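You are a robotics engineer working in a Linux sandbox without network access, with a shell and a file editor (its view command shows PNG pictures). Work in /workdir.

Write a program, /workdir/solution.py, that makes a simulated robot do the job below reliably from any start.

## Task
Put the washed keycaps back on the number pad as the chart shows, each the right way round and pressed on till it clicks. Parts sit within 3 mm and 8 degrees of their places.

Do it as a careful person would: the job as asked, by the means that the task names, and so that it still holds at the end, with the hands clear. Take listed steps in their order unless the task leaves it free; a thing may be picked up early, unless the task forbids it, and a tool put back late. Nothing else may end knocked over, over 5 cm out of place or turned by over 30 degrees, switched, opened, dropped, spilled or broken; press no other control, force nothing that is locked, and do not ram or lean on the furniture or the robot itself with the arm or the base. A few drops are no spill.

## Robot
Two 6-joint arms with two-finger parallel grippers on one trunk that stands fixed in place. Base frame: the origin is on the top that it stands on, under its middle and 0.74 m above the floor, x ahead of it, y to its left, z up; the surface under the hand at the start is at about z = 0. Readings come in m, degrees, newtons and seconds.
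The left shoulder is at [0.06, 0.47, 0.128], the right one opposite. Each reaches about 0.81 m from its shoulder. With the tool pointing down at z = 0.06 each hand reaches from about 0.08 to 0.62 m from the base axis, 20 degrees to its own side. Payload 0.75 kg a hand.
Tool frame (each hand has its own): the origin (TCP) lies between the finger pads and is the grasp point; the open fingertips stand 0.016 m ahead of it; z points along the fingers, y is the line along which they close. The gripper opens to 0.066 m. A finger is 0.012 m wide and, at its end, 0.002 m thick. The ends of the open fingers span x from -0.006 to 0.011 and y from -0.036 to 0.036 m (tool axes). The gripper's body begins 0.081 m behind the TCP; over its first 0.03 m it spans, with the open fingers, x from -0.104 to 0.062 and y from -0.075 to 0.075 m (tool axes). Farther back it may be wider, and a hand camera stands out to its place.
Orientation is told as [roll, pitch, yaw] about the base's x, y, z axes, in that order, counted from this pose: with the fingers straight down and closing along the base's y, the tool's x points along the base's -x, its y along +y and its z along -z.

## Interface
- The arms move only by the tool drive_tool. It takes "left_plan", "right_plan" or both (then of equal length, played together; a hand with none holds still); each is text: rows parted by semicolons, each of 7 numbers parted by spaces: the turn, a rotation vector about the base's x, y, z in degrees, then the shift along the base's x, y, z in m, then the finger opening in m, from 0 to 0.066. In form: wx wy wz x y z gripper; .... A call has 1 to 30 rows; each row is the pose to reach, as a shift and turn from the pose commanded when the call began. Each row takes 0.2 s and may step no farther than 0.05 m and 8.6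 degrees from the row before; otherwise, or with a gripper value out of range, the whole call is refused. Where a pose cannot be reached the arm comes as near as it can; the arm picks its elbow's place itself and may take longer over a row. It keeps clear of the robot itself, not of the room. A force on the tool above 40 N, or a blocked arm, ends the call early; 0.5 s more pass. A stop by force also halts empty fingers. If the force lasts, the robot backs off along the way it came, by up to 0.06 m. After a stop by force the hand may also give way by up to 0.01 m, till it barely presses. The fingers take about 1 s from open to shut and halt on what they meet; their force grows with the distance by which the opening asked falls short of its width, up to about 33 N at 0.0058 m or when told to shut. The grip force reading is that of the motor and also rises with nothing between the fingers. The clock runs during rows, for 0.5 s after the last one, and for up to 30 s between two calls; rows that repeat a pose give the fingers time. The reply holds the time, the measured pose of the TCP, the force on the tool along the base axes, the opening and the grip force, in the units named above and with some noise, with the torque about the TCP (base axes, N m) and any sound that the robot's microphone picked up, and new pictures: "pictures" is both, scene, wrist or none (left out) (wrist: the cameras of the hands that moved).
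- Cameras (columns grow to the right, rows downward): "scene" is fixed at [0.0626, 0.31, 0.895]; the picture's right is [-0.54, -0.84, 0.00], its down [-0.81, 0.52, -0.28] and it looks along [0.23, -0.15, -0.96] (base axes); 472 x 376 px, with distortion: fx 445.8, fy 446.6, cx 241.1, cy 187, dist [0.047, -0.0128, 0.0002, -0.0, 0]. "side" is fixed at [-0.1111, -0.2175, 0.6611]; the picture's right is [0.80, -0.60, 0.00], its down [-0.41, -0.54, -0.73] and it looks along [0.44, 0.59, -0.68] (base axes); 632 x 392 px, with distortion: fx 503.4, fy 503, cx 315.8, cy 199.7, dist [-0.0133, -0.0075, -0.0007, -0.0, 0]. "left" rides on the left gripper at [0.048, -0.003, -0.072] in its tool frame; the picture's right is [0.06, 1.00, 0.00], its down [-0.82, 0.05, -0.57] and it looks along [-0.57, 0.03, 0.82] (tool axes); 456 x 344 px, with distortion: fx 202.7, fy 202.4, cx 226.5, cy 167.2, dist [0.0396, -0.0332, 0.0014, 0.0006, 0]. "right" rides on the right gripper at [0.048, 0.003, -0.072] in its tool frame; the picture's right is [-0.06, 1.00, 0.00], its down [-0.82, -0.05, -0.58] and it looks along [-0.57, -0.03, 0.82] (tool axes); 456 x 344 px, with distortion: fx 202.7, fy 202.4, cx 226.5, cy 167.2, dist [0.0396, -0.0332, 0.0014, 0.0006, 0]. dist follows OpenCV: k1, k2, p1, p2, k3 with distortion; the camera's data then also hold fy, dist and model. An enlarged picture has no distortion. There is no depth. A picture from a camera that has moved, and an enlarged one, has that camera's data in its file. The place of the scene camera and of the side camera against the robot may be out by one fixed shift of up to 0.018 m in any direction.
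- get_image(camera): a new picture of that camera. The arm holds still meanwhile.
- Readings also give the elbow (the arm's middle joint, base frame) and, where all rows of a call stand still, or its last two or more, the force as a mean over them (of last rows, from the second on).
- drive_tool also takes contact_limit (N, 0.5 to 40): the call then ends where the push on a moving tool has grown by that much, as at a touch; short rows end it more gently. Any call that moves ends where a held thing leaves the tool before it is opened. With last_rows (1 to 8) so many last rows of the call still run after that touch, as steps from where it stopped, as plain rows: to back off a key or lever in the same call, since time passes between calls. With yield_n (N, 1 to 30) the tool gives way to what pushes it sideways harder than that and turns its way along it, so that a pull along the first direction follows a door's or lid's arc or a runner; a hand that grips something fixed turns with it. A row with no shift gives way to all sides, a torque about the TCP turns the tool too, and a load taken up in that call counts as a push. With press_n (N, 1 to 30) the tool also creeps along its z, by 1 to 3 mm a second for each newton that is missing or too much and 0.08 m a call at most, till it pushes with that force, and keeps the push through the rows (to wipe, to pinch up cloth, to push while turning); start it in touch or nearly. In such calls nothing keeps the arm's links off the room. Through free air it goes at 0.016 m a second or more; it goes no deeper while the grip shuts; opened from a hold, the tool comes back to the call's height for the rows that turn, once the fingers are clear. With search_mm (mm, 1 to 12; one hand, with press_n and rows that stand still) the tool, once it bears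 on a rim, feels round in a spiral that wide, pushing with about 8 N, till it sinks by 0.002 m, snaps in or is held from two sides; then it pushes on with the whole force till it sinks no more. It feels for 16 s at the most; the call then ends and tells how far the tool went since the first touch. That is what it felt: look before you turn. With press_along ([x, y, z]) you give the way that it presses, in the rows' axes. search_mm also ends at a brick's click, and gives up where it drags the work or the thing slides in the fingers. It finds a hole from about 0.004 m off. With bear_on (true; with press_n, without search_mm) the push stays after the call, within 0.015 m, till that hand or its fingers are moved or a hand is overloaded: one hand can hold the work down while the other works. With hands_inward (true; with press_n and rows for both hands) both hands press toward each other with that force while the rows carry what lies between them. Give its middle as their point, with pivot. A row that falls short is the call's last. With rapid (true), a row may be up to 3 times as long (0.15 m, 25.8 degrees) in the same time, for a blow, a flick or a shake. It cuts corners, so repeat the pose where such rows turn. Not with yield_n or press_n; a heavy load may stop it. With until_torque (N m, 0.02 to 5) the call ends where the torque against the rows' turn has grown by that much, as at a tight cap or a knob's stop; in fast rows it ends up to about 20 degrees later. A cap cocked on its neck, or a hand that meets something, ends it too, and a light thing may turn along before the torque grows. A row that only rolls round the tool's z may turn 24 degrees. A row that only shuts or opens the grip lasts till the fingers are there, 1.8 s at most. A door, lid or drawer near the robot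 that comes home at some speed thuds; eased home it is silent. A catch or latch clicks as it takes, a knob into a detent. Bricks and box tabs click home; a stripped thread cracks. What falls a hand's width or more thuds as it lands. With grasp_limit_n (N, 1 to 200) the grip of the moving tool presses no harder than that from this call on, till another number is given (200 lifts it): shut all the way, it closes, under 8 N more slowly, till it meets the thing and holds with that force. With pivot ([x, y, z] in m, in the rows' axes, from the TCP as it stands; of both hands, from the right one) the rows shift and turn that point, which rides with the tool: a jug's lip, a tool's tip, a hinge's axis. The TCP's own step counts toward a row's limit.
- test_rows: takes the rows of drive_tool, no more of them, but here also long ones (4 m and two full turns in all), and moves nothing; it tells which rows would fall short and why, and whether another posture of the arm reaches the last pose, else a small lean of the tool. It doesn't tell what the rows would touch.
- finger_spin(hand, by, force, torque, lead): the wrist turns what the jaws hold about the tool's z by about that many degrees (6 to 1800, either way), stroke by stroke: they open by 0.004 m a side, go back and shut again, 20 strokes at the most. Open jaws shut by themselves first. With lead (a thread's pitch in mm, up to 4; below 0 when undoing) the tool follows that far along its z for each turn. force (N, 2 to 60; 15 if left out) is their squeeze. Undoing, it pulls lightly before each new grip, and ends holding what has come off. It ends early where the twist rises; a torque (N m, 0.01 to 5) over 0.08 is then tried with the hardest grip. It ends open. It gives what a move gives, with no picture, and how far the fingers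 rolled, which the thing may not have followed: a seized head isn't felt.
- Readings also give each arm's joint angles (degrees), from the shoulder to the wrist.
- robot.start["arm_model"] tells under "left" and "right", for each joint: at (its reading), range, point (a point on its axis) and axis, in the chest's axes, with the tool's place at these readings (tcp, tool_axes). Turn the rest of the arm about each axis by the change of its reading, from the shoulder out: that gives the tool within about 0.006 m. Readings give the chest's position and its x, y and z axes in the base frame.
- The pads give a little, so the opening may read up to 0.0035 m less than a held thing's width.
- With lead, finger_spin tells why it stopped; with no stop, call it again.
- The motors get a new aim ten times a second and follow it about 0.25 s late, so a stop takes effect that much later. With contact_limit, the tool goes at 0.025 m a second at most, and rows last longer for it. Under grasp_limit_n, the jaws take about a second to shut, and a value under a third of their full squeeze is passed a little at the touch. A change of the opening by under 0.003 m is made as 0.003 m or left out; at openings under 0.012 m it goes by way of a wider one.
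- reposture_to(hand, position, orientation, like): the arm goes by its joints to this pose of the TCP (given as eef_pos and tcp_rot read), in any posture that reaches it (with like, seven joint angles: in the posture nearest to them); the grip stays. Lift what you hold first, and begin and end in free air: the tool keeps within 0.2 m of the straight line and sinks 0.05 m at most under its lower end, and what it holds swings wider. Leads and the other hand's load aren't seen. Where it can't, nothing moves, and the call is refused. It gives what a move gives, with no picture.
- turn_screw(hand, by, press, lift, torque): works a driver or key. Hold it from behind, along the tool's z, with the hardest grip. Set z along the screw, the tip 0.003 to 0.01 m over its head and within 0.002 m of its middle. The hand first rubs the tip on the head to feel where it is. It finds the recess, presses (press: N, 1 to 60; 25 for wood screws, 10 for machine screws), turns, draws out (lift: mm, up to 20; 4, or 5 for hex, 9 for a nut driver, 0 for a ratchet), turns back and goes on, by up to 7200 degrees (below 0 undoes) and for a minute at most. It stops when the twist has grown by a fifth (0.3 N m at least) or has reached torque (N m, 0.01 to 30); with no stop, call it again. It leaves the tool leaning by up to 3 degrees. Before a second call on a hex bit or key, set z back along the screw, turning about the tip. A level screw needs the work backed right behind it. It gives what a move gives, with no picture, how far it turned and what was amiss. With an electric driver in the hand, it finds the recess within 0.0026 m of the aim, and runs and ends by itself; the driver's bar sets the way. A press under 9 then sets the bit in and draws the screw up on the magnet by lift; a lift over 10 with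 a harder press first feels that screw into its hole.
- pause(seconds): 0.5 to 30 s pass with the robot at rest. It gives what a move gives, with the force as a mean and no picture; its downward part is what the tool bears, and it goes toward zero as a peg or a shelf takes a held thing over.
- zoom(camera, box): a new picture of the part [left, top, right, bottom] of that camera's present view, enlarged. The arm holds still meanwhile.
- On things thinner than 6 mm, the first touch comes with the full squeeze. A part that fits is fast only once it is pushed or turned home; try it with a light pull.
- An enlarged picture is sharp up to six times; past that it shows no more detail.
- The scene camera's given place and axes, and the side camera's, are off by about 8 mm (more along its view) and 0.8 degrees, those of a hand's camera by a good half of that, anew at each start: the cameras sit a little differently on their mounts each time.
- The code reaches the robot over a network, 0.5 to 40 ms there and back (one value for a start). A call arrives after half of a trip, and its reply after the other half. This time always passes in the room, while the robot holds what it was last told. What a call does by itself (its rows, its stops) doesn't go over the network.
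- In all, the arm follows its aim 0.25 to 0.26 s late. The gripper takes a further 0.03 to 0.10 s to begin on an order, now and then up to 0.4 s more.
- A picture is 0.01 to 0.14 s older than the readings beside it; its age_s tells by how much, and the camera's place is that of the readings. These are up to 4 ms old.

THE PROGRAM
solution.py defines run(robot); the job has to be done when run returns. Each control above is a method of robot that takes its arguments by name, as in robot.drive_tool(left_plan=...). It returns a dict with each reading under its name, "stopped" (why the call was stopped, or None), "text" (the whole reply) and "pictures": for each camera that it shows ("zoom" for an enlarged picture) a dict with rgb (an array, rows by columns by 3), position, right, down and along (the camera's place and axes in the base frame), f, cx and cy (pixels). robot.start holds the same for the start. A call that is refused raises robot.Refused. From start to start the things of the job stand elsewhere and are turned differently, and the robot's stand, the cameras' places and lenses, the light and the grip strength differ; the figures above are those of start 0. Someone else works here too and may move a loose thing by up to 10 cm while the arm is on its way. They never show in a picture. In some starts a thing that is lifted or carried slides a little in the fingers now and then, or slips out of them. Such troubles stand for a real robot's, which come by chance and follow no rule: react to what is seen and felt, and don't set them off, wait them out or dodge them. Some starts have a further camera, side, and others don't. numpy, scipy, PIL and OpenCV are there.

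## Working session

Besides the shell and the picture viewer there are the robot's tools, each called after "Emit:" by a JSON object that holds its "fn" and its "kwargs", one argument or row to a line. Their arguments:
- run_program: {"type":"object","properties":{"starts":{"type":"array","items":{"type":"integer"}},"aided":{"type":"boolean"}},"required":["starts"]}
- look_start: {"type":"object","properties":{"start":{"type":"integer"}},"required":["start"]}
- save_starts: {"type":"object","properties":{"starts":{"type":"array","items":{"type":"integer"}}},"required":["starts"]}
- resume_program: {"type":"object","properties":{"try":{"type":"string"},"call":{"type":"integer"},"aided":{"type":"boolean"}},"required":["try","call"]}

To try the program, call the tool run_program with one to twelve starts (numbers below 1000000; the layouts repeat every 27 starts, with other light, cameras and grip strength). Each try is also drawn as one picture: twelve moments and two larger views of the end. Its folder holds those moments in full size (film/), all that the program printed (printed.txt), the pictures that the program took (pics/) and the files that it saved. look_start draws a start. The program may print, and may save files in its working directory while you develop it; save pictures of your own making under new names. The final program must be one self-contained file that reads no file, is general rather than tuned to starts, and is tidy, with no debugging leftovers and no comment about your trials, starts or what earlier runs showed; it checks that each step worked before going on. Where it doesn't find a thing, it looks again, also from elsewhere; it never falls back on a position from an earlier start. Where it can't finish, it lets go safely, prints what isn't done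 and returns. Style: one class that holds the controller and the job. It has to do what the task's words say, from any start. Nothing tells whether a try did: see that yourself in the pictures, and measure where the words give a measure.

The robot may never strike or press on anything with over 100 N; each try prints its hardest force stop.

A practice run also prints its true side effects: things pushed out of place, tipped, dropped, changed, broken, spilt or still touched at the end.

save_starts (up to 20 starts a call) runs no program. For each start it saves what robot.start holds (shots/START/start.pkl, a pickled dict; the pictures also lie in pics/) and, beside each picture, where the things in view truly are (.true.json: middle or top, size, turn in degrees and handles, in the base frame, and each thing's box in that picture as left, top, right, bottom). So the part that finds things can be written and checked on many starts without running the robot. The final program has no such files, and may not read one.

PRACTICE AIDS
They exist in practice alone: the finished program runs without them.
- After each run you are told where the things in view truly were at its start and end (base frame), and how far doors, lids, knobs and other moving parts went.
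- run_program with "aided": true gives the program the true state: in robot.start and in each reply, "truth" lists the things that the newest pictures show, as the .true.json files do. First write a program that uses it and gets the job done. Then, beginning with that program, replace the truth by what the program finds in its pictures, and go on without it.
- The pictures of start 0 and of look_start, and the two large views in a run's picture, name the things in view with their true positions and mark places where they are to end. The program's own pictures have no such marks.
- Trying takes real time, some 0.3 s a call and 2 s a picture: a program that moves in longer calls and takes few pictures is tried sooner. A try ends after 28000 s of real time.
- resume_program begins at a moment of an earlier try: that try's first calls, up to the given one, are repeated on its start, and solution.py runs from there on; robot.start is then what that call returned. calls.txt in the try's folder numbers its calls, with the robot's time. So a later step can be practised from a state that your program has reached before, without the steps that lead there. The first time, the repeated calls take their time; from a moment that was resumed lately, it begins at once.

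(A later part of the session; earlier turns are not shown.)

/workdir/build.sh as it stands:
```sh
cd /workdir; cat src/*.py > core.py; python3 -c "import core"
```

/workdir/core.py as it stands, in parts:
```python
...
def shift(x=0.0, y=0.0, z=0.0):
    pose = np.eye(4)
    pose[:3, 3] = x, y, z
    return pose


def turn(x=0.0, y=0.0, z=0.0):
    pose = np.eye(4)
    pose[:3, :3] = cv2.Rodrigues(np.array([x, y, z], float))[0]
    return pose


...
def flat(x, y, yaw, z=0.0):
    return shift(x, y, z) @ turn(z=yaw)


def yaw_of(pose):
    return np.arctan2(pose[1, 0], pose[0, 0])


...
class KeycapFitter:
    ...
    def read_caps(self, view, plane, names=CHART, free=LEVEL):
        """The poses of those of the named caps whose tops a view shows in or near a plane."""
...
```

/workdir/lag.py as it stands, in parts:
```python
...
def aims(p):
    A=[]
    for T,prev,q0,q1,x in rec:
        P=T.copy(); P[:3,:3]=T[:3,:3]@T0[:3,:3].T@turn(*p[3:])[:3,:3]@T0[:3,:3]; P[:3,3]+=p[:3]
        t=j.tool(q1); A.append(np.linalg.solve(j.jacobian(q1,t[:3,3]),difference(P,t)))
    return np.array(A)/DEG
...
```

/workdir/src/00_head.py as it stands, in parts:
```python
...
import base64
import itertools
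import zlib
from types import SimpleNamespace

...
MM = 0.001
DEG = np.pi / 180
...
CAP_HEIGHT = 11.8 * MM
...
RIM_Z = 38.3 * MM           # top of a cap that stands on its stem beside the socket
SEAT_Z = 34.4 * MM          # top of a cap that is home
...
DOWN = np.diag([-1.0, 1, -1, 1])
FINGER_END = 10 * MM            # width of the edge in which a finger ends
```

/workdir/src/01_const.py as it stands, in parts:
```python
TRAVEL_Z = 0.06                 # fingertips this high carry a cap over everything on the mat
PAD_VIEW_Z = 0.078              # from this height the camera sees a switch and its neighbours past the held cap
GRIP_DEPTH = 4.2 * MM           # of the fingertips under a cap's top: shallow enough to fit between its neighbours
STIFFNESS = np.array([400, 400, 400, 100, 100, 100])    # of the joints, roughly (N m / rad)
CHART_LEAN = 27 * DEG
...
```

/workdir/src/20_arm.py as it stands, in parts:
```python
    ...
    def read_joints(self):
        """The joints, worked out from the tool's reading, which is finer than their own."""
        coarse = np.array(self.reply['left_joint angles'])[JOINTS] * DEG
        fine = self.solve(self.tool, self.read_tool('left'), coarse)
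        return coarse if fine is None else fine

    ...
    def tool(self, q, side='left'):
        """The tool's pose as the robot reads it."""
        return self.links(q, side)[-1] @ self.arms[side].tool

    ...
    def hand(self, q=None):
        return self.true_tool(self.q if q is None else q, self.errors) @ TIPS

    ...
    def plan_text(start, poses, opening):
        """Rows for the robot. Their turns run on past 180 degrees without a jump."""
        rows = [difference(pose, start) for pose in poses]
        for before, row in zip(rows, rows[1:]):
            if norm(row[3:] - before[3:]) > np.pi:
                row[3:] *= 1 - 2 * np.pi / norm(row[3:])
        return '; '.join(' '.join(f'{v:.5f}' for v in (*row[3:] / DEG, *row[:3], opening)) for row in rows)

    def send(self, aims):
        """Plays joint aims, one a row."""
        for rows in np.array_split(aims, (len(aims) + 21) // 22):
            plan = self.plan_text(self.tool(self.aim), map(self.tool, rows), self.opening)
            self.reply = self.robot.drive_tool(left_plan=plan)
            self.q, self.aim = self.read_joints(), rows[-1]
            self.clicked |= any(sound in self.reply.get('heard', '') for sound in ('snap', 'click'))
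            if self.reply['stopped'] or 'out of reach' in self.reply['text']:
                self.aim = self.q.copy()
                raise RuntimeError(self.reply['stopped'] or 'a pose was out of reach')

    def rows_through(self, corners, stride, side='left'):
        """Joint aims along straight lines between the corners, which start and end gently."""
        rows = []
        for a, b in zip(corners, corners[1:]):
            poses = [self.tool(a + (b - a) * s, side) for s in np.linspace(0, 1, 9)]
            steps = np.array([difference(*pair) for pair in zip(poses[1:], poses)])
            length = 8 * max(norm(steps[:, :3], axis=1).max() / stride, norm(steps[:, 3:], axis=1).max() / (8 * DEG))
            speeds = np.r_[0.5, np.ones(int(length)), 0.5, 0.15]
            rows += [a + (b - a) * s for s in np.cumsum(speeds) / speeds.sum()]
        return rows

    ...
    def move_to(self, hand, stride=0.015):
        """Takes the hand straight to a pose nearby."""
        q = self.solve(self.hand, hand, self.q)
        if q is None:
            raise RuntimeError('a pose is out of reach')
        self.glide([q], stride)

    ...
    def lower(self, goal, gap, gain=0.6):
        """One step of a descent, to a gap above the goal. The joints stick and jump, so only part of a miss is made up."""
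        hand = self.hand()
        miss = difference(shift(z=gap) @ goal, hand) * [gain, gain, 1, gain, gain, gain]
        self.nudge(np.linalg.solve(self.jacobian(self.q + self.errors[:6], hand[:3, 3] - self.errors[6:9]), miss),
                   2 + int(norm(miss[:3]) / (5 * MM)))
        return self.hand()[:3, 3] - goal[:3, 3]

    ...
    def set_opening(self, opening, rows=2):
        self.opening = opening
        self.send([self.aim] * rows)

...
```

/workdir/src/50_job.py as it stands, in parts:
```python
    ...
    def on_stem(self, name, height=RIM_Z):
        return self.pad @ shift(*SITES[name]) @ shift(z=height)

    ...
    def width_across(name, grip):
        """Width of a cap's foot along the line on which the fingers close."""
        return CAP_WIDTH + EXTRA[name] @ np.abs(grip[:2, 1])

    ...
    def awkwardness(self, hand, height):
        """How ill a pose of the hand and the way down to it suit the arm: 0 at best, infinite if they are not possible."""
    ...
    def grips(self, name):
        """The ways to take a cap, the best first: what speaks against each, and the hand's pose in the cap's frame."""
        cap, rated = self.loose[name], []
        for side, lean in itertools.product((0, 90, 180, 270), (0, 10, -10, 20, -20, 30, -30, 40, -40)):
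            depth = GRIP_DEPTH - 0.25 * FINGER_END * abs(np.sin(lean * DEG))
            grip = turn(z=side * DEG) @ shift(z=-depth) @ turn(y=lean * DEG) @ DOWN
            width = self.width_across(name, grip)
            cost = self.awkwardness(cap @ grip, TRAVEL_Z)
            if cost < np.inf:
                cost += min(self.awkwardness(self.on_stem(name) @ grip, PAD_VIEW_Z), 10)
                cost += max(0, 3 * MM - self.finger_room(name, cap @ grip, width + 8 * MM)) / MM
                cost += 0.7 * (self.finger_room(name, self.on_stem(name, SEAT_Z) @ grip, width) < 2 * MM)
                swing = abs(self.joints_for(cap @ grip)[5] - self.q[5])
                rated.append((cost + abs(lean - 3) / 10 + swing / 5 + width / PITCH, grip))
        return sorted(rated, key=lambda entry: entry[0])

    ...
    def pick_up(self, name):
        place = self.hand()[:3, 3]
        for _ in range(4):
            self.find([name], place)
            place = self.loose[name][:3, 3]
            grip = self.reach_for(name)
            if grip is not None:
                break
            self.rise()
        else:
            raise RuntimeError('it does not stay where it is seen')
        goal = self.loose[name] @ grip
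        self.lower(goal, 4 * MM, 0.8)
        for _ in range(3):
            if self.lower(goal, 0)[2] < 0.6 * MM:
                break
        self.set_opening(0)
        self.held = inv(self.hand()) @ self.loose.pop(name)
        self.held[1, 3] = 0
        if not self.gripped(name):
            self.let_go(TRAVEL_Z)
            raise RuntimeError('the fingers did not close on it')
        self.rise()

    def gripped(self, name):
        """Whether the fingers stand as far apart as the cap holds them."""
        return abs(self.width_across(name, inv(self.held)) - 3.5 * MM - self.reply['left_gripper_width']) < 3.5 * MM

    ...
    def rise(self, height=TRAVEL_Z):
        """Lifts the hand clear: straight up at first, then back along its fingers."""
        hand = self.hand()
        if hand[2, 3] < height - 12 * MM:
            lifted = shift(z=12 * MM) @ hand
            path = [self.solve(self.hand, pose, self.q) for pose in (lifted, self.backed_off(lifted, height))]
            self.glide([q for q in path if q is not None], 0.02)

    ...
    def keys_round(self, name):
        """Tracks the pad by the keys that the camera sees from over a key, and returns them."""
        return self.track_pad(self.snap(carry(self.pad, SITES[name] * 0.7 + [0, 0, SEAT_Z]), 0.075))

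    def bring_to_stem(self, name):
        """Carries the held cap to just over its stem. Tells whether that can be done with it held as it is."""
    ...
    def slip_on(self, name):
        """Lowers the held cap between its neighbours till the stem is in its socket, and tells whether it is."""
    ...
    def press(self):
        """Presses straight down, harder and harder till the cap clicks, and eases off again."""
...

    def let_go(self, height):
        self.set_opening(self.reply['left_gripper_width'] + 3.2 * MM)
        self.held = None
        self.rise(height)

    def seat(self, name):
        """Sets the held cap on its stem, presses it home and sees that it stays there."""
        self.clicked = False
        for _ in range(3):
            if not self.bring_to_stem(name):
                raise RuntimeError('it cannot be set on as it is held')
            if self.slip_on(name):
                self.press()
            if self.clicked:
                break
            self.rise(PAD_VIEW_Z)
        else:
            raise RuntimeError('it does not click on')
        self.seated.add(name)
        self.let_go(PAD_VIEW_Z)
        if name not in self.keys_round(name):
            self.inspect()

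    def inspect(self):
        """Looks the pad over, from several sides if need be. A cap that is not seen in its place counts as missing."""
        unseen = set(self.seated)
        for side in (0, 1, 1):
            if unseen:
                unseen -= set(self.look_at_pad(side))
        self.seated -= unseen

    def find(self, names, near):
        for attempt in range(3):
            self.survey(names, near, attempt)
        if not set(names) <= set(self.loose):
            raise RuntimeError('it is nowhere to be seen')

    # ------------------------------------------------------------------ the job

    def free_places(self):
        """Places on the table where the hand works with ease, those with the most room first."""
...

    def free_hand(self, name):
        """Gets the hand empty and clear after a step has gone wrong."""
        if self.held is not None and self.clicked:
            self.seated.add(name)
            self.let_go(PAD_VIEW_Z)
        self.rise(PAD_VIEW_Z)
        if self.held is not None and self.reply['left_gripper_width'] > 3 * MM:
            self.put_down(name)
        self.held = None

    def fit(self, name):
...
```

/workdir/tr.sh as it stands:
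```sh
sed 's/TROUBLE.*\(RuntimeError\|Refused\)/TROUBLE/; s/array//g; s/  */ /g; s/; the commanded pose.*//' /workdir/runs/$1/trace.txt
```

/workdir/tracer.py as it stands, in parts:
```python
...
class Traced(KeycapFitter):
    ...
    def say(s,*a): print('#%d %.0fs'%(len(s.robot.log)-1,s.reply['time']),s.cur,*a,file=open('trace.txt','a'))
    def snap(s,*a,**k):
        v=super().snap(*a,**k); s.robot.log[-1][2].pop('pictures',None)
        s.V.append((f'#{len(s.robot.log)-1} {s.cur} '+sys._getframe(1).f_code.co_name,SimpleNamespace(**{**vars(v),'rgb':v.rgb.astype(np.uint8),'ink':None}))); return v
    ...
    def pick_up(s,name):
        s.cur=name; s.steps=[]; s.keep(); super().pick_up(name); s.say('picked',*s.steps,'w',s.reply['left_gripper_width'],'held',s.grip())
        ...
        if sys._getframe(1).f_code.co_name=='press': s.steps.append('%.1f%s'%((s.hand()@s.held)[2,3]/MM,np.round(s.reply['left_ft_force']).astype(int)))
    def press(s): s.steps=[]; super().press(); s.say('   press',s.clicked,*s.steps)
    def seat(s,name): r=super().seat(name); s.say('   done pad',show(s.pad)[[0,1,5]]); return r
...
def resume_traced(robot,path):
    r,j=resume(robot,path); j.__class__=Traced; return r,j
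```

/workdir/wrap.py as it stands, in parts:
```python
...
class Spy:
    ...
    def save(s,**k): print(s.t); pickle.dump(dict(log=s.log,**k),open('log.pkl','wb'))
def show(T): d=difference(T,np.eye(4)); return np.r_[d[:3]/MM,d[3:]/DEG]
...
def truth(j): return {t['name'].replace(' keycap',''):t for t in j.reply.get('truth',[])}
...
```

```bash
cd /workdir && cp -r src src_v1 && python3 - <<'E'
import re
def sub(path,a,b):
    s=open(path).read(); assert s.count(a)==1,(path,a,s.count(a)); open(path,'w').write(s.replace(a,b))
def cut(path,start,end,new):
    s=open(path).read(); i=s.index(start); j=s.index(end,i); open(path,'w').write(s[:i]+new+s[j:])
sub('src/00_head.py','import itertools\n','import itertools\nimport re\n')
sub('src/01_const.py',"GRIP_DEPTH = 4.2 * MM           # of the fingertips under a cap's top: shallow enough to fit between its neighbours\n",
"GRIP_DEPTH = 2.1 * MM           # of the fingertips beyond a cap's middle: they still fit between its neighbours\nGRIP_FORCE = 12\n")
cut('src/20_arm.py','    def send(self','    def rows_through','''    def send(self, aims):
        """Plays joint aims, one a row. After a row that falls short, the others follow in a new call."""
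        while len(aims):
            count = int(np.ceil(len(aims) / np.ceil(len(aims) / 22)))
            plan = self.plan_text(self.tool(self.aim), map(self.tool, aims[:count]), self.opening)
            self.reply = self.robot.drive_tool(left_plan=plan, grasp_limit_n=GRIP_FORCE)
            short = re.search(r'out of reach.*?row (\\d+)', self.reply['text'])
            count = int(short[1]) if short else count
            self.q, self.aim, aims = self.read_joints(), aims[count - 1], aims[count:]
            self.clicked |= any(sound in self.reply.get('heard', '') for sound in ('snap', 'click'))
            if self.reply['stopped']:
                self.aim = self.q.copy()
                raise RuntimeError(self.reply['stopped'])

''')
sub('src/50_job.py','''            depth = GRIP_DEPTH - 0.25 * FINGER_END * abs(np.sin(lean * DEG))
            grip = turn(z=side * DEG) @ shift(z=-depth) @ turn(y=lean * DEG) @ DOWN
''','''            depth = GRIP_DEPTH - 0.3 * FINGER_END * abs(np.sin(lean * DEG))
            grip = flat(0, 0, side * DEG, -CAP_HEIGHT / 2) @ turn(y=lean * DEG) @ shift(z=-depth) @ DOWN
''')
sub('src/50_job.py',"- 3.5 * MM - self.reply['left_gripper_width']) < 3.5 * MM","- 2 * MM - self.reply['left_gripper_width']) < 3 * MM")
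cut('src/50_job.py','    def let_go(self','    def inspect','''    def let_go(self, height):
        """Opens the fingers just enough for the tapering cap to stay behind, and rises."""
        self.set_opening(self.reply['left_gripper_width'] + 1.2 * MM)
        self.held = None
        self.rise(height)

    def set_on(self, name):
        """Leaves the held cap standing on its stem."""
        for _ in range(3):
            if not self.bring_to_stem(name):
                raise RuntimeError('it cannot be set on as it is held')
            if self.slip_on(name):
                return self.let_go(RIM_Z + 12 * MM)
            self.rise(PAD_VIEW_Z)
        raise RuntimeError('its socket does not find the stem')

    def press_home(self, name):
        """Presses with the fingertips on a cap that stands on its stem, and sees that it stays there."""
        top = self.on_stem(name, SEAT_Z + 1.5 * MM)
        view = self.snap(top[:3, 3], 0.06)
        self.seen = self.read_caps(view, top, [name]).get(name)
        upright = flat(*top[:2, 3], yaw_of(self.hand() @ DOWN), top[2, 3])
        choices = itertools.product((0, 45, -45, 90, -90, 180), (0, 15, -15, 30, -30))
        rated = [(abs(swing) / 180 + abs(lean) / 10, upright @ turn(z=swing * DEG) @ turn(y=lean * DEG) @ DOWN) for swing, lean in choices]
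        goal = min(rated, key=lambda entry: entry[0] + self.awkwardness(entry[1], TRAVEL_Z))[1]
        self.opening = 5 * MM
        self.move_to(shift(z=12 * MM) @ goal)
        self.lower(goal, 5 * MM, 0.8)
        self.lower(goal, 0)
        self.press()
        if not self.clicked:
            raise RuntimeError('it does not click on')
        self.seated.add(name)
        self.rise(TRAVEL_Z - 10 * MM)
        self.opening = 30 * MM
        self.rise(PAD_VIEW_Z)
        if name not in self.keys_round(name):
            self.inspect()

    def seat(self, name):
        self.clicked = False
        self.set_on(name)
        self.press_home(name)

''')
sub('tracer.py',"    def free_hand(s","""    def let_go(s,h):
        w=s.reply['left_gripper_width']; t0=truth(s).get(s.cur); n=len(s.robot.log); super().let_go(h); t=truth(s).get(s.cur)
        s.say('   let go',w,[(x['left_gripper_width'],x['left_grip_force'],np.round(x['left_ft_force']).astype(int).tolist()) for _,_,x in s.robot.log[n:]],t0 and (t0['centre'],t0['tilt']),t and (t['centre'],t['tilt'])); s.steps=[]
    def free_hand(s""")
sub('tracer.py',"def press(s): s.steps=[]; super().press(); s.say('   press',s.clicked,*s.steps)","def press(s): super().press(); s.say('   press',s.clicked,*s.steps, 'seen',s.seen is not None and show(inv(s.on_stem(s.cur))@s.seen).round(1))")
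E
sh build.sh
cat > solution.py <<'E'
import sys; sys.path.insert(0,'/workdir')
from tracer import *
def run(robot):
    r,j=resume_traced(robot,'/workdir/runs/021_start7/state%d.pkl'%93)
    try:
        for n in ['eight','four','six','five','nine','plus']: j.fit(n)
    finally: r.save(V=j.V)
E
```

```text
(no output)
```

Emit:
{"fn": "resume_program", "kwargs": {
  "try": "021_start7",
  "call": 93,
  "aided": true
}}

```text
start 7: the program crashed; ended at 124 s after 27 calls; force stops 0; side effects: wj key eight is still touched; picture: runs/025_start7/film.png
truly, at the start (base frame, m): number pad middle [0.255, 0.25, 0.011], turned -90.0 degrees; num keycap middle [0.043, 0.339, 0.006], turned 140.0 degrees; slash keycap middle [0.23, 0.342, 0.006], turned -108.0 degrees; star keycap middle [0.317, 0.159, 0.006], turned -126.0 degrees; minus keycap middle [0.046, 0.242, 0.006], turned 3.0 degrees; seven keycap middle [0.074, 0.176, 0.006], turned 107.0 degrees; eight keycap middle [0.164, 0.282, 0.006], turned 10.0 degrees; nine keycap middle [0.176, 0.41, 0.006], turned -101.0 degrees; plus keycap middle [0.402, 0.201, 0.006], turned 118.0 degrees; four keycap middle [0.222, 0.482, 0.006], turned -109.0 degrees; five keycap middle [0.288, 0.1, 0.006], turned -7.0 degrees; six keycap middle [0.249, 0.174, 0.006], turned 155.0 degrees; one keycap middle [0.393, 0.269, 0.006], turned -14.0 degrees; two keycap middle [0.066, 0.038, 0.006], turned -100.0 degrees; three keycap middle [0.093, 0.254, 0.006], turned -130.0 degrees; enter keycap middle [0.36, 0.352, 0.006], turned -156.0 degrees
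truly, at the end (base frame, m): number pad middle [0.255, 0.25, 0.011], turned -90.0 degrees; num keycap middle [0.043, 0.339, 0.006], turned 140.0 degrees; slash keycap middle [0.23, 0.342, 0.006], turned -108.0 degrees; star keycap middle [0.317, 0.159, 0.006], turned -126.0 degrees; minus keycap middle [0.046, 0.242, 0.006], turned 3.0 degrees; seven keycap middle [0.074, 0.176, 0.006], turned 107.0 degrees; eight keycap middle [0.265, 0.265, 0.031], turned -90.0 degrees; nine keycap middle [0.176, 0.41, 0.006], turned -101.0 degrees; plus keycap middle [0.402, 0.201, 0.006], turned 118.0 degrees; four keycap middle [0.222, 0.482, 0.006], turned -109.0 degrees; five keycap middle [0.288, 0.1, 0.006], turned -7.0 degrees; six keycap middle [0.249, 0.174, 0.006], turned 155.0 degrees; one keycap middle [0.393, 0.269, 0.006], turned -14.0 degrees; two keycap middle [0.066, 0.038, 0.006], turned -100.0 degrees; three keycap middle [0.093, 0.254, 0.006], turned -130.0 degrees; enter keycap middle [0.36, 0.352, 0.006], turned -156.0 degrees
{'test_rows': [2, 0.6114764213562012], 'drive_tool': [20, 47.526527881622314], 'zoom': [5, 4.87757134437561]}
Traceback (most recent call last):
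  File "solution.py", line 6, in run
    for n in ['eight','four','six','five','nine','plus']: j.fit(n)
                                                          ~~~~~^^^
  File "/workdir/core.py", line 1048, in fit
    self.seat(name)
    ~~~~~~~~~^^^^^^
  File "/workdir/tracer.py", line 22, in seat
    def seat(s,name): r=super().seat(name); s.say('   done pad',show(s.pad)[[0,1,5]]); return r
                        ~~~~~~~~~~~~^^^^^^
  File "/workdir/core.py", line 990, in seat
    self.press_home(name)
    ~~~~~~~~~~~~~~~^^^^^^
  File "/workdir/core.py", line 977, in press_home
    self.press()
    ~~~~~~~~~~^^
  File "/workdir/tracer.py", line 21, in press
    def press(s): super().press(); s.say('   press',s.clicked,*s.steps, 'seen',s.seen is not None and show(inv(s.on_stem(s.cur))@s.seen).round(1))
                  ~~~~~~~~~~~~~^^
  File "/workdir/core.py", line 945, in press
    self.nudge(yielding * np.clip(force - self.push(), 0, 20), 3)
    ~~~~~~~~~~^^^^^^^^^^^^^^^^^^^^^^^^^^^^^^^^^^^^^^^^^^^^^^^^^^^
  File "/workdir/tracer.py", line 20, in nudge
    if sys._getframe(1).f_code.co_name=='press': s.steps.append('%.1f%s'%((s.hand()@s.held)[2,3]/MM,np.round(s.reply['left_ft_force']).astype(int)))
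                                                                           ~~~~~~~~^~~~~~~
ValueError: matmul: Input operand 1 does not have enough dimensions (has 0, gufunc core with signature (n?,k),(k,m?)->(n?,m?) requires 1)
```

```bash
cd /workdir && sed -i 's/(s.hand()@s.held)\[2,3\]/s.hand()[2,3]/' tracer.py && sh tr.sh 025_start7; cat runs/021_start7/printed.txt | tail -2; cat runs/020_start3/printed.txt | tail -2
```

```text
#10 103s eight picked 4.0:(-1.0 0.8 5.1)2N 0.0:(-0.2 0.8 -0.2)2N w 0.0165 held (([-0.4, 0. , -7.8, -0. , 20.1, 0.4]), 0)
#15 110s eight held (([-0.4, -0.2, -7.5, -0. , 20.1, 0.5]), 0) pad [249.99 249.42 -89.9 ]
#20 115s eight slip True 11.5:(0.1 1.3 11.3)-1N 6.5:(0.3 1.1 7.3)1N 2.8:(0.9 -0.2 4.2)1N 1.6:(0.1 0.0 1.4)2N -2.4:(0.6 -0.7 -2.4)3N
#22 118s eight let go 0.0165 [(0.0165, 9.8, [0, 0, 3]), (0.0165, 10.0, [0, 0, -2])] ([0.269, 0.259, 0.03], 0) ([0.267, 0.256, 0.052], 1)
    raise RuntimeError(self.reply['stopped'] or 'a pose was out of reach')
RuntimeError: a pose was out of reach
All caps are on the pad.
{'drive_tool': [426, 928.733067035675], 'test_rows': [102, 44.92713117599487], 'zoom': [151, 141.2771394252777]}
```

Emit:
{"fn": "resume_program", "kwargs": {
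  "try": "021_start7",
  "call": 93,
  "aided": true
}}

```text
start 7: the program ran to its end; ended at 351 s after 201 calls; force stops 0; side effects: none; picture: runs/026_start7/film.png
truly, at the start (base frame, m): number pad middle [0.255, 0.25, 0.011], turned -90.0 degrees; num keycap middle [0.043, 0.339, 0.006], turned 140.0 degrees; slash keycap middle [0.23, 0.342, 0.006], turned -108.0 degrees; star keycap middle [0.317, 0.159, 0.006], turned -126.0 degrees; minus keycap middle [0.046, 0.242, 0.006], turned 3.0 degrees; seven keycap middle [0.074, 0.176, 0.006], turned 107.0 degrees; eight keycap middle [0.164, 0.282, 0.006], turned 10.0 degrees; nine keycap middle [0.176, 0.41, 0.006], turned -101.0 degrees; plus keycap middle [0.402, 0.201, 0.006], turned 118.0 degrees; four keycap middle [0.222, 0.482, 0.006], turned -109.0 degrees; five keycap middle [0.288, 0.1, 0.006], turned -7.0 degrees; six keycap middle [0.249, 0.174, 0.006], turned 155.0 degrees; one keycap middle [0.393, 0.269, 0.006], turned -14.0 degrees; two keycap middle [0.066, 0.038, 0.006], turned -100.0 degrees; three keycap middle [0.093, 0.254, 0.006], turned -130.0 degrees; enter keycap middle [0.36, 0.352, 0.006], turned -156.0 degrees
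truly, at the end (base frame, m): number pad middle [0.253, 0.252, 0.011], turned -90.0 degrees; num keycap middle [0.043, 0.339, 0.006], turned 140.0 degrees; slash keycap middle [0.23, 0.344, 0.006], turned -108.0 degrees; star keycap middle [0.317, 0.159, 0.006], turned -126.0 degrees; minus keycap middle [0.046, 0.242, 0.006], turned 3.0 degrees; seven keycap middle [0.074, 0.176, 0.006], turned 107.0 degrees; eight keycap middle [0.256, 0.343, 0.008], turned -85.0 degrees; nine keycap middle [0.272, 0.227, 0.026], turned 37.0 degrees; plus keycap middle [0.241, 0.223, 0.028], turned -90.0 degrees; four keycap middle [0.204, 0.333, 0.006], turned -101.0 degrees; five keycap middle [0.236, 0.278, 0.027], turned 1.0 degrees; six keycap middle [0.135, 0.346, 0.006], turned 11.0 degrees; one keycap middle [0.393, 0.269, 0.006], turned -14.0 degrees; two keycap middle [0.066, 0.038, 0.006], turned -100.0 degrees; three keycap middle [0.093, 0.254, 0.006], turned -130.0 degrees; enter keycap middle [0.36, 0.352, 0.006], turned -156.0 degrees
Cap "eight" needs another try: it does not click on
Cap "four" needs another try: it does not click on
Cap "six" needs another try: it does not click on
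Cap "five" needs another try: it does not click on
Cap "nine" needs another try: it does not click on
Cap "plus" needs another try: it does not click on
{'test_rows': [13, 7.139549255371094], 'drive_tool': [156, 410.5138432979584], 'zoom': [32, 29.91316795349121]}
```

```bash
cd /workdir && sh tr.sh 026_start7 | grep -E "let go|press" | cut -c1-250
```

```text
#22 118s eight let go 0.0168 [(0.0168, 9.9, [0, 0, 2]), (0.0168, 9.6, [0, 0, -2])] ([0.268, 0.26, 0.031], 1) ([0.267, 0.257, 0.051], 1)
#31 129s eight press False 5.0:(1.5 -0.1 8.8)1N 0.0:(1.8 -0.5 1.6)2N 30.4[0 0 2] 27.5[ 3 0 11] 23.0[ 5 -5 10] 22.5[ 7 -5 21] 31.8[ 0 0 -3] seen False
#52 156s four let go 0.0165 [(0.0165, 9.8, [1, 0, 0]), (0.0165, 9.7, [0, 0, -3])] ([0.249, 0.278, 0.03], 0) ([0.253, 0.28, 0.049], 1)
#61 168s four press False 5.0:(0.6 -1.7 10.1)1N 0.0:(-1.6 -0.1 0.9)1N 31.0[1 0 3] 28.3[ 1 0 14] 23.8[ 2 -2 12] 22.0[ 1 -4 20] 29.0[ 1 0 -3] seen False
#84 198s six let go 0.0172 [(0.0172, 10.0, [0, -2, 0]), (0.0172, 10.1, [0, 0, -2])] ([0.248, 0.241, 0.031], 0) ([0.247, 0.242, 0.053], 0)
#93 209s six press False 5.0:(4.9 -3.7 11.9)2N 0.0:(0.5 -1.2 1.3)1N 28.1[0 1 1] 26.8[ 2 -2 11] 22.8[ 5 -5 20] 22.7[ 3 -4 26] 27.9[ 0 -1 0] seen False
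#114 236s five let go 0.0165 [(0.0165, 9.7, [1, 0, 1]), (0.0165, 9.5, [0, 0, -2])] ([0.248, 0.26, 0.031], 0) ([0.245, 0.262, 0.052], 1)
#123 247s five press False 5.0:(1.1 0.2 8.2)1N 0.0:(1.2 -1.3 2.6)1N 29.3[0 0 1] 29.0[ 3 -4 10] 22.8[ 4 -5 12] 22.4[ 5 -6 23] 30.3[ 0 0 -3] seen False
#145 276s nine let go 0.0165 [(0.0165, 10.3, [1, -2, 1]), (0.0165, 9.8, [1, 0, -2])] ([0.266, 0.242, 0.031], 2) ([0.271, 0.243, 0.053], 3)
#154 287s nine press False 5.0:(0.8 -1.0 9.6)2N 0.0:(0.3 -0.5 0.2)2N 29.5[ 1 -1 6] 27.8[ 3 -4 14] 22.5[ 3 -4 16] 22.4[ 4 -4 28] 25.8[ 0 -1 -2] seen False
#191 337s plus let go 0.0168 [(0.0185, 0.0, [0, 0, 1]), (0.0185, 0.0, [0, 0, -2])] ([0.257, 0.223, 0.038], 36) ([0.251, 0.224, 0.031], 33)
#200 348s plus press False 5.0:(-0.4 -1.3 9.0)1N 0.0:(-0.0 -4.4 7.8)18N 43.7[-4 0 18] 42.7[-4 1 20] 38.0[ 2 -1 17] 38.0[ 2 -3 25] 38.1[ 0 0 10] seen False
```

```bash
cd /workdir && cat > solution.py <<'E'
import sys; sys.path.insert(0,'/workdir')
from tracer import *
def run(robot):
    r,j=resume_traced(robot,'/workdir/runs/021_start7/state%d.pkl'%93)
    j.rise=lambda *a:None
    j.pick_up('eight')
    def go(o,n=2,**k):
        x=robot.drive_tool(left_plan=';'.join(['0 0 0 0 0 0 %.5f'%o]*n),**k); return x['left_gripper_width'],x['left_grip_force'],x['time'],[l for l in x['text'].split('\n') if not l.startswith(('left_','right_','chest','time','left joints'))]
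    for lim in (12,7):
      for d in (1.2,1.6,2.0,2.5,3.1):
        w=go(0,grasp_limit_n=lim); print(lim,d,w,go(w[0]+d*MM))
    w=go(0,grasp_limit_n=200); print(w); print(go(0.0175)); 
    w=go(0.0145); print(w); print(go(0.0176)); print(go(0.03)); print(go(0.015)); print(go(0.018))
E
```

```text
(no output)
```

Emit:
{"fn": "resume_program", "kwargs": {
  "try": "021_start7",
  "call": 93
}}

```text
start 7: the program crashed; ended at 87 s after 0 calls; force stops 0; side effects: none; picture: runs/027_start7/film.png
truly, at the start (base frame, m): number pad middle [0.255, 0.25, 0.011], turned -90.0 degrees; num keycap middle [0.043, 0.339, 0.006], turned 140.0 degrees; slash keycap middle [0.23, 0.342, 0.006], turned -108.0 degrees; star keycap middle [0.317, 0.159, 0.006], turned -126.0 degrees; minus keycap middle [0.046, 0.242, 0.006], turned 3.0 degrees; seven keycap middle [0.074, 0.176, 0.006], turned 107.0 degrees; eight keycap middle [0.164, 0.282, 0.006], turned 10.0 degrees; nine keycap middle [0.176, 0.41, 0.006], turned -101.0 degrees; plus keycap middle [0.402, 0.201, 0.006], turned 118.0 degrees; four keycap middle [0.222, 0.482, 0.006], turned -109.0 degrees; five keycap middle [0.288, 0.1, 0.006], turned -7.0 degrees; six keycap middle [0.249, 0.174, 0.006], turned 155.0 degrees; one keycap middle [0.393, 0.269, 0.006], turned -14.0 degrees; two keycap middle [0.066, 0.038, 0.006], turned -100.0 degrees; three keycap middle [0.093, 0.254, 0.006], turned -130.0 degrees; enter keycap middle [0.36, 0.352, 0.006], turned -156.0 degrees
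truly, at the end (base frame, m): number pad middle [0.255, 0.25, 0.011], turned -90.0 degrees; num keycap middle [0.043, 0.339, 0.006], turned 140.0 degrees; slash keycap middle [0.23, 0.342, 0.006], turned -108.0 degrees; star keycap middle [0.317, 0.159, 0.006], turned -126.0 degrees; minus keycap middle [0.046, 0.242, 0.006], turned 3.0 degrees; seven keycap middle [0.074, 0.176, 0.006], turned 107.0 degrees; eight keycap middle [0.164, 0.282, 0.006], turned 10.0 degrees; nine keycap middle [0.176, 0.41, 0.006], turned -101.0 degrees; plus keycap middle [0.402, 0.201, 0.006], turned 118.0 degrees; four keycap middle [0.222, 0.482, 0.006], turned -109.0 degrees; five keycap middle [0.288, 0.1, 0.006], turned -7.0 degrees; six keycap middle [0.249, 0.174, 0.006], turned 155.0 degrees; one keycap middle [0.393, 0.269, 0.006], turned -14.0 degrees; two keycap middle [0.066, 0.038, 0.006], turned -100.0 degrees; three keycap middle [0.093, 0.254, 0.006], turned -130.0 degrees; enter keycap middle [0.36, 0.352, 0.006], turned -156.0 degrees
Traceback (most recent call last):
  File "solution.py", line 6, in run
    j.pick_up('eight')
    ~~~~~~~~~^^^^^^^^^
  File "/workdir/tracer.py", line 12, in pick_up
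    s.cur=name; s.steps=[]; s.keep(); super().pick_up(name); s.say('picked',*s.steps,'w',s.reply['left_gripper_width'],'held',s.grip())
                            ~~~~~~^^
  File "/workdir/tracer.py", line 27, in keep
    def keep(s): pickle.dump({k:v for k,v in state(s).items() if k not in('faces',)},open(f'state{len(s.robot.log)-1}.pkl','wb'))
                 ~~~~~~~~~~~^^^^^^^^^^^^^^^^^^^^^^^^^^^^^^^^^^^^^^^^^^^^^^^^^^^^^^^^^^^^^^^^^^^^^^^^^^^^^^^^^^^^^^^^^^^^^^^^^^^^^
AttributeError: Can't get local object 'run.<locals>.<lambda>'
```

```bash
cd /workdir && sed -i 's/    j.rise=lambda \*a:None/    j.rise=j.keep=lambda *a:None/' solution.py
```

```text
(no output)
```

Emit:
{"fn": "resume_program", "kwargs": {
  "try": "021_start7",
  "call": 93
}}

```text
start 7: the program ran to its end; ended at 129 s after 36 calls; force stops 0; side effects: wj key eight is still touched; picture: runs/028_start7/film.png
truly, at the start (base frame, m): number pad middle [0.255, 0.25, 0.011], turned -90.0 degrees; num keycap middle [0.043, 0.339, 0.006], turned 140.0 degrees; slash keycap middle [0.23, 0.342, 0.006], turned -108.0 degrees; star keycap middle [0.317, 0.159, 0.006], turned -126.0 degrees; minus keycap middle [0.046, 0.242, 0.006], turned 3.0 degrees; seven keycap middle [0.074, 0.176, 0.006], turned 107.0 degrees; eight keycap middle [0.164, 0.282, 0.006], turned 10.0 degrees; nine keycap middle [0.176, 0.41, 0.006], turned -101.0 degrees; plus keycap middle [0.402, 0.201, 0.006], turned 118.0 degrees; four keycap middle [0.222, 0.482, 0.006], turned -109.0 degrees; five keycap middle [0.288, 0.1, 0.006], turned -7.0 degrees; six keycap middle [0.249, 0.174, 0.006], turned 155.0 degrees; one keycap middle [0.393, 0.269, 0.006], turned -14.0 degrees;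 two keycap middle [0.066, 0.038, 0.006], turned -100.0 degrees; three keycap middle [0.093, 0.254, 0.006], turned -130.0 degrees; enter keycap middle [0.36, 0.352, 0.006], turned -156.0 degrees
truly, at the end (base frame, m): number pad middle [0.255, 0.25, 0.011], turned -90.0 degrees; num keycap middle [0.043, 0.339, 0.006], turned 140.0 degrees; slash keycap middle [0.23, 0.342, 0.006], turned -108.0 degrees; star keycap middle [0.317, 0.159, 0.006], turned -126.0 degrees; minus keycap middle [0.046, 0.242, 0.006], turned 3.0 degrees; seven keycap middle [0.074, 0.176, 0.006], turned 107.0 degrees; eight keycap middle [0.162, 0.284, 0.006], turned 11.0 degrees; nine keycap middle [0.176, 0.41, 0.006], turned -101.0 degrees; plus keycap middle [0.402, 0.201, 0.006], turned 118.0 degrees; four keycap middle [0.222, 0.482, 0.006], turned -109.0 degrees; five keycap middle [0.288, 0.1, 0.006], turned -7.0 degrees; six keycap middle [0.249, 0.174, 0.006], turned 155.0 degrees; one keycap middle [0.393, 0.269, 0.006], turned -14.0 degrees; two keycap middle [0.066, 0.038, 0.006], turned -100.0 degrees; three keycap middle [0.093, 0.254, 0.006], turned -130.0 degrees; enter keycap middle [0.36, 0.352, 0.006], turned -156.0 degrees
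12 1.2 (0.0165, 9.6, 101.7, []) (0.0165, 10.2, 102.6, [])
12 1.6 (0.0165, 10.0, 103.5, []) (0.0165, 10.0, 104.5, [])
12 2.0 (0.0165, 9.7, 105.4, []) (0.0195, 0.1, 106.3, [])
12 2.5 (0.0172, 10.0, 107.4, []) (0.0201, 0.0, 108.5, [])
12 3.1 (0.0172, 9.4, 109.6, []) (0.0201, 0.1, 110.5, [])
7 1.2 (0.0175, 4.8, 111.6, []) (0.0175, 4.7, 112.6, [])
7 1.6 (0.0175, 4.9, 113.5, []) (0.0175, 4.6, 114.4, [])
7 2.0 (0.0175, 4.4, 115.3, []) (0.0205, 0.1, 116.2, [])
7 2.5 (0.0172, 7.9, 117.6, []) (0.0201, 0.2, 118.5, [])
7 3.1 (0.0175, 4.5, 119.6, []) (0.0205, 0.1, 120.5, [])
(0.0168, 32.5, 121.7, [])
(0.0178, 0.1, 123.1, [])
(0.0172, 13.3, 124.2, [])
(0.0182, 0.2, 125.7, [])
(0.03, 0.0, 126.8, [])
(0.0172, 9.0, 127.9, [])
(0.0172, 9.6, 128.8, [])
```

```bash
cd /workdir && sed -i 's/, grasp_limit_n=GRIP_FORCE//' src/20_arm.py && python3 - <<'E'
exec(open('/dev/stdin').read()) if 0 else None
E
cat > ed.py <<'E'
def sub(path,a,b):
    s=open(path).read(); assert s.count(a)==1,(path,a,s.count(a)); open(path,'w').write(s.replace(a,b))
def cut(path,start,end,new):
    s=open(path).read(); i=s.index(start); j=s.index(end,i) if end else len(s); open(path,'w').write(s[:i]+new+s[j:])
E
python3 - <<'E'
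from ed import *
sub('src/01_const.py','GRIP_FORCE = 12\n',"SQUEEZE = 4 * MM                # the fingers close to this much less than a cap's foot, which makes a light grip\n")
sub('src/50_job.py','        self.set_opening(0)\n','        self.set_opening(self.width_across(name, grip) - SQUEEZE)\n')
E
sh build.sh
cat > solution.py <<'E'
import sys; sys.path.insert(0,'/workdir')
from tracer import *
def run(robot):
    r,j=resume_traced(robot,'/workdir/runs/021_start7/state%d.pkl'%93)
    j.rise=j.keep=lambda *a:None
    j.pick_up('eight')
    def go(o,n=2,**k):
        x=robot.drive_tool(left_plan=';'.join(['0 0 0 0 0 0 %.5f'%o]*n),**k); return x['left_gripper_width'],x['left_grip_force'],x['time']
    for g in (14,13.5,14.3):
      for d in (17.4,17.6,17.8,18,18.3):
        w=go(g*MM); print(g,d,w,go(d*MM),go(d*MM)[:2])
E
```

```text
(no output)
```

Emit:
{"fn": "resume_program", "kwargs": {
  "try": "021_start7",
  "call": 93
}}

```text
start 7: the program ran to its end; ended at 151 s after 54 calls; force stops 0; side effects: none; picture: runs/029_start7/film.png
truly, at the start (base frame, m): number pad middle [0.255, 0.25, 0.011], turned -90.0 degrees; num keycap middle [0.043, 0.339, 0.006], turned 140.0 degrees; slash keycap middle [0.23, 0.342, 0.006], turned -108.0 degrees; star keycap middle [0.317, 0.159, 0.006], turned -126.0 degrees; minus keycap middle [0.046, 0.242, 0.006], turned 3.0 degrees; seven keycap middle [0.074, 0.176, 0.006], turned 107.0 degrees; eight keycap middle [0.164, 0.282, 0.006], turned 10.0 degrees; nine keycap middle [0.176, 0.41, 0.006], turned -101.0 degrees; plus keycap middle [0.402, 0.201, 0.006], turned 118.0 degrees; four keycap middle [0.222, 0.482, 0.006], turned -109.0 degrees; five keycap middle [0.288, 0.1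, 0.006], turned -7.0 degrees; six keycap middle [0.249, 0.174, 0.006], turned 155.0 degrees; one keycap middle [0.393, 0.269, 0.006], turned -14.0 degrees; two keycap middle [0.066, 0.038, 0.006], turned -100.0 degrees; three keycap middle [0.093, 0.254, 0.006], turned -130.0 degrees; enter keycap middle [0.36, 0.352, 0.006], turned -156.0 degrees
truly, at the end (base frame, m): number pad middle [0.255, 0.25, 0.011], turned -90.0 degrees; num keycap middle [0.043, 0.339, 0.006], turned 140.0 degrees; slash keycap middle [0.23, 0.342, 0.006], turned -108.0 degrees; star keycap middle [0.317, 0.159, 0.006], turned -126.0 degrees; minus keycap middle [0.046, 0.242, 0.006], turned 3.0 degrees; seven keycap middle [0.074, 0.176, 0.006], turned 107.0 degrees; eight keycap middle [0.163, 0.284, 0.006], turned 12.0 degrees; nine keycap middle [0.176, 0.41, 0.006], turned -101.0 degrees; plus keycap middle [0.402, 0.201, 0.006], turned 118.0 degrees; four keycap middle [0.222, 0.482, 0.006], turned -109.0 degrees; five keycap middle [0.288, 0.1, 0.006], turned -7.0 degrees; six keycap middle [0.249, 0.174, 0.006], turned 155.0 degrees; one keycap middle [0.393, 0.269, 0.006], turned -14.0 degrees; two keycap middle [0.066, 0.038, 0.006], turned -100.0 degrees; three keycap middle [0.093, 0.254, 0.006], turned -130.0 degrees; enter keycap middle [0.36, 0.352, 0.006], turned -156.0 degrees
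14 17.4 (0.0165, 11.9, 100.8) (0.0175, 0.0, 102.2) (0.0175, 0.1)
14 17.6 (0.0165, 13.5, 104.3) (0.0175, 0.5, 105.7) (0.0175, 0.2)
14 17.8 (0.0165, 13.7, 107.8) (0.0178, 0.2, 109.2) (0.0178, 0.2)
14 18 (0.0168, 13.3, 111.2) (0.0178, 0.0, 112.7) (0.0178, 0.0)
14 18.3 (0.0168, 13.3, 114.7) (0.0178, 0.1, 116.3) (0.0178, 0.1)
13.5 17.4 (0.0168, 14.7, 118.3) (0.0178, 0.0, 119.8) (0.0178, 0.0)
13.5 17.6 (0.0168, 17.8, 121.8) (0.0178, 0.1, 123.2) (0.0178, 0.1)
13.5 17.8 (0.0168, 16.5, 125.1) (0.0178, 0.3, 126.5) (0.0178, 0.0)
13.5 18 (0.0168, 16.7, 128.6) (0.0178, 0.1, 130.0) (0.0178, 0.0)
13.5 18.3 (0.0168, 17.5, 132.1) (0.0178, 0.4, 133.5) (0.0178, 0.3)
14.3 17.4 (0.0168, 13.3, 135.5) (0.0178, 0.0, 137.0) (0.0178, 0.0)
14.3 17.6 (0.0168, 14.7, 138.8) (0.0178, 0.0, 140.2) (0.0178, 0.0)
14.3 17.8 (0.0172, 12.1, 142.1) (0.0182, 0.1, 143.5) (0.0182, 0.1)
14.3 18 (0.0172, 11.9, 145.4) (0.0182, 0.1, 146.8) (0.0182, 0.0)
14.3 18.3 (0.0168, 14.6, 148.7) (0.0178, 0.0, 150.1) (0.0178, 0.2)
```

```bash
cd /workdir && python3 - <<'E'
from ed import *
sub('src/50_job.py',"self.set_opening(self.reply['left_gripper_width'] + 1.2 * MM)","self.set_opening(max(self.reply['left_gripper_width'] + 1 * MM, self.opening + 3.4 * MM))")
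sub('src/50_job.py',"        upright = flat(","        if self.seen is None:\n            raise RuntimeError('it does not stand on its stem')\n        upright = flat(")
sub('src/50_job.py',"""        return abs(self.width_across(name, inv(self.held)) - 2 * MM - self.reply['left_gripper_width']) < 3 * MM""","""        return 0.6 * MM < self.reply['left_gripper_width'] - self.opening < SQUEEZE + 1 * MM""")
sub('src/50_job.py',"self.held is not None and self.reply['left_gripper_width'] > 3 * MM","self.held is not None and self.gripped(name)")
E
sh build.sh
cat > solution.py <<'E'
import sys; sys.path.insert(0,'/workdir')
from tracer import *
def run(robot):
    r,j=resume_traced(robot,'/workdir/runs/021_start7/state%d.pkl'%93)
    try:
        for n in ['eight','four','six','five','nine','plus','seven']: j.fit(n)
    finally: r.save(V=j.V)
E
```

```text
(no output)
```

Emit:
{"fn": "resume_program", "kwargs": {
  "try": "021_start7",
  "call": 93,
  "aided": true
}}

```text
start 7: the program ran to its end; ended at 386 s after 231 calls; force stops 0; side effects: none; picture: runs/030_start7/film.png
truly, at the start (base frame, m): number pad middle [0.255, 0.25, 0.011], turned -90.0 degrees; num keycap middle [0.043, 0.339, 0.006], turned 140.0 degrees; slash keycap middle [0.23, 0.342, 0.006], turned -108.0 degrees; star keycap middle [0.317, 0.159, 0.006], turned -126.0 degrees; minus keycap middle [0.046, 0.242, 0.006], turned 3.0 degrees; seven keycap middle [0.074, 0.176, 0.006], turned 107.0 degrees; eight keycap middle [0.164, 0.282, 0.006], turned 10.0 degrees; nine keycap middle [0.176, 0.41, 0.006], turned -101.0 degrees; plus keycap middle [0.402, 0.201, 0.006], turned 118.0 degrees; four keycap middle [0.222, 0.482, 0.006], turned -109.0 degrees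; five keycap middle [0.288, 0.1, 0.006], turned -7.0 degrees; six keycap middle [0.249, 0.174, 0.006], turned 155.0 degrees; one keycap middle [0.393, 0.269, 0.006], turned -14.0 degrees; two keycap middle [0.066, 0.038, 0.006], turned -100.0 degrees; three keycap middle [0.093, 0.254, 0.006], turned -130.0 degrees; enter keycap middle [0.36, 0.352, 0.006], turned -156.0 degrees
truly, at the end (base frame, m): number pad middle [0.253, 0.252, 0.011], turned -89.0 degrees; num keycap middle [0.043, 0.339, 0.006], turned 140.0 degrees; slash keycap middle [0.23, 0.342, 0.006], turned -108.0 degrees; star keycap middle [0.317, 0.159, 0.006], turned -126.0 degrees; minus keycap middle [0.046, 0.242, 0.006], turned 3.0 degrees; seven keycap middle [0.265, 0.281, 0.029], turned -89.0 degrees; eight keycap middle [0.266, 0.262, 0.029], turned -86.0 degrees; nine keycap middle [0.266, 0.243, 0.029], turned -93.0 degrees; plus keycap middle [0.266, 0.182, 0.008], turned 96.0 degrees; four keycap middle [0.182, 0.337, 0.008], turned -10.0 degrees; five keycap middle [0.045, 0.31, 0.008], turned 4.0 degrees; six keycap middle [0.247, 0.242, 0.029], turned -88.0 degrees; one keycap middle [0.393, 0.269, 0.006], turned -14.0 degrees; two keycap middle [0.066, 0.038, 0.006], turned -100.0 degrees; three keycap middle [0.093, 0.254, 0.006], turned -130.0 degrees; enter keycap middle [0.36, 0.352, 0.006], turned -156.0 degrees
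Cap "four" needs another try: it does not stand on its stem
Cap "five" needs another try: it does not stand on its stem
Cap "plus" needs another try: it does not stand on its stem
{'test_rows': [16, 8.545754671096802], 'drive_tool': [172, 505.26936984062195], 'zoom': [43, 42.55801963806152]}
```

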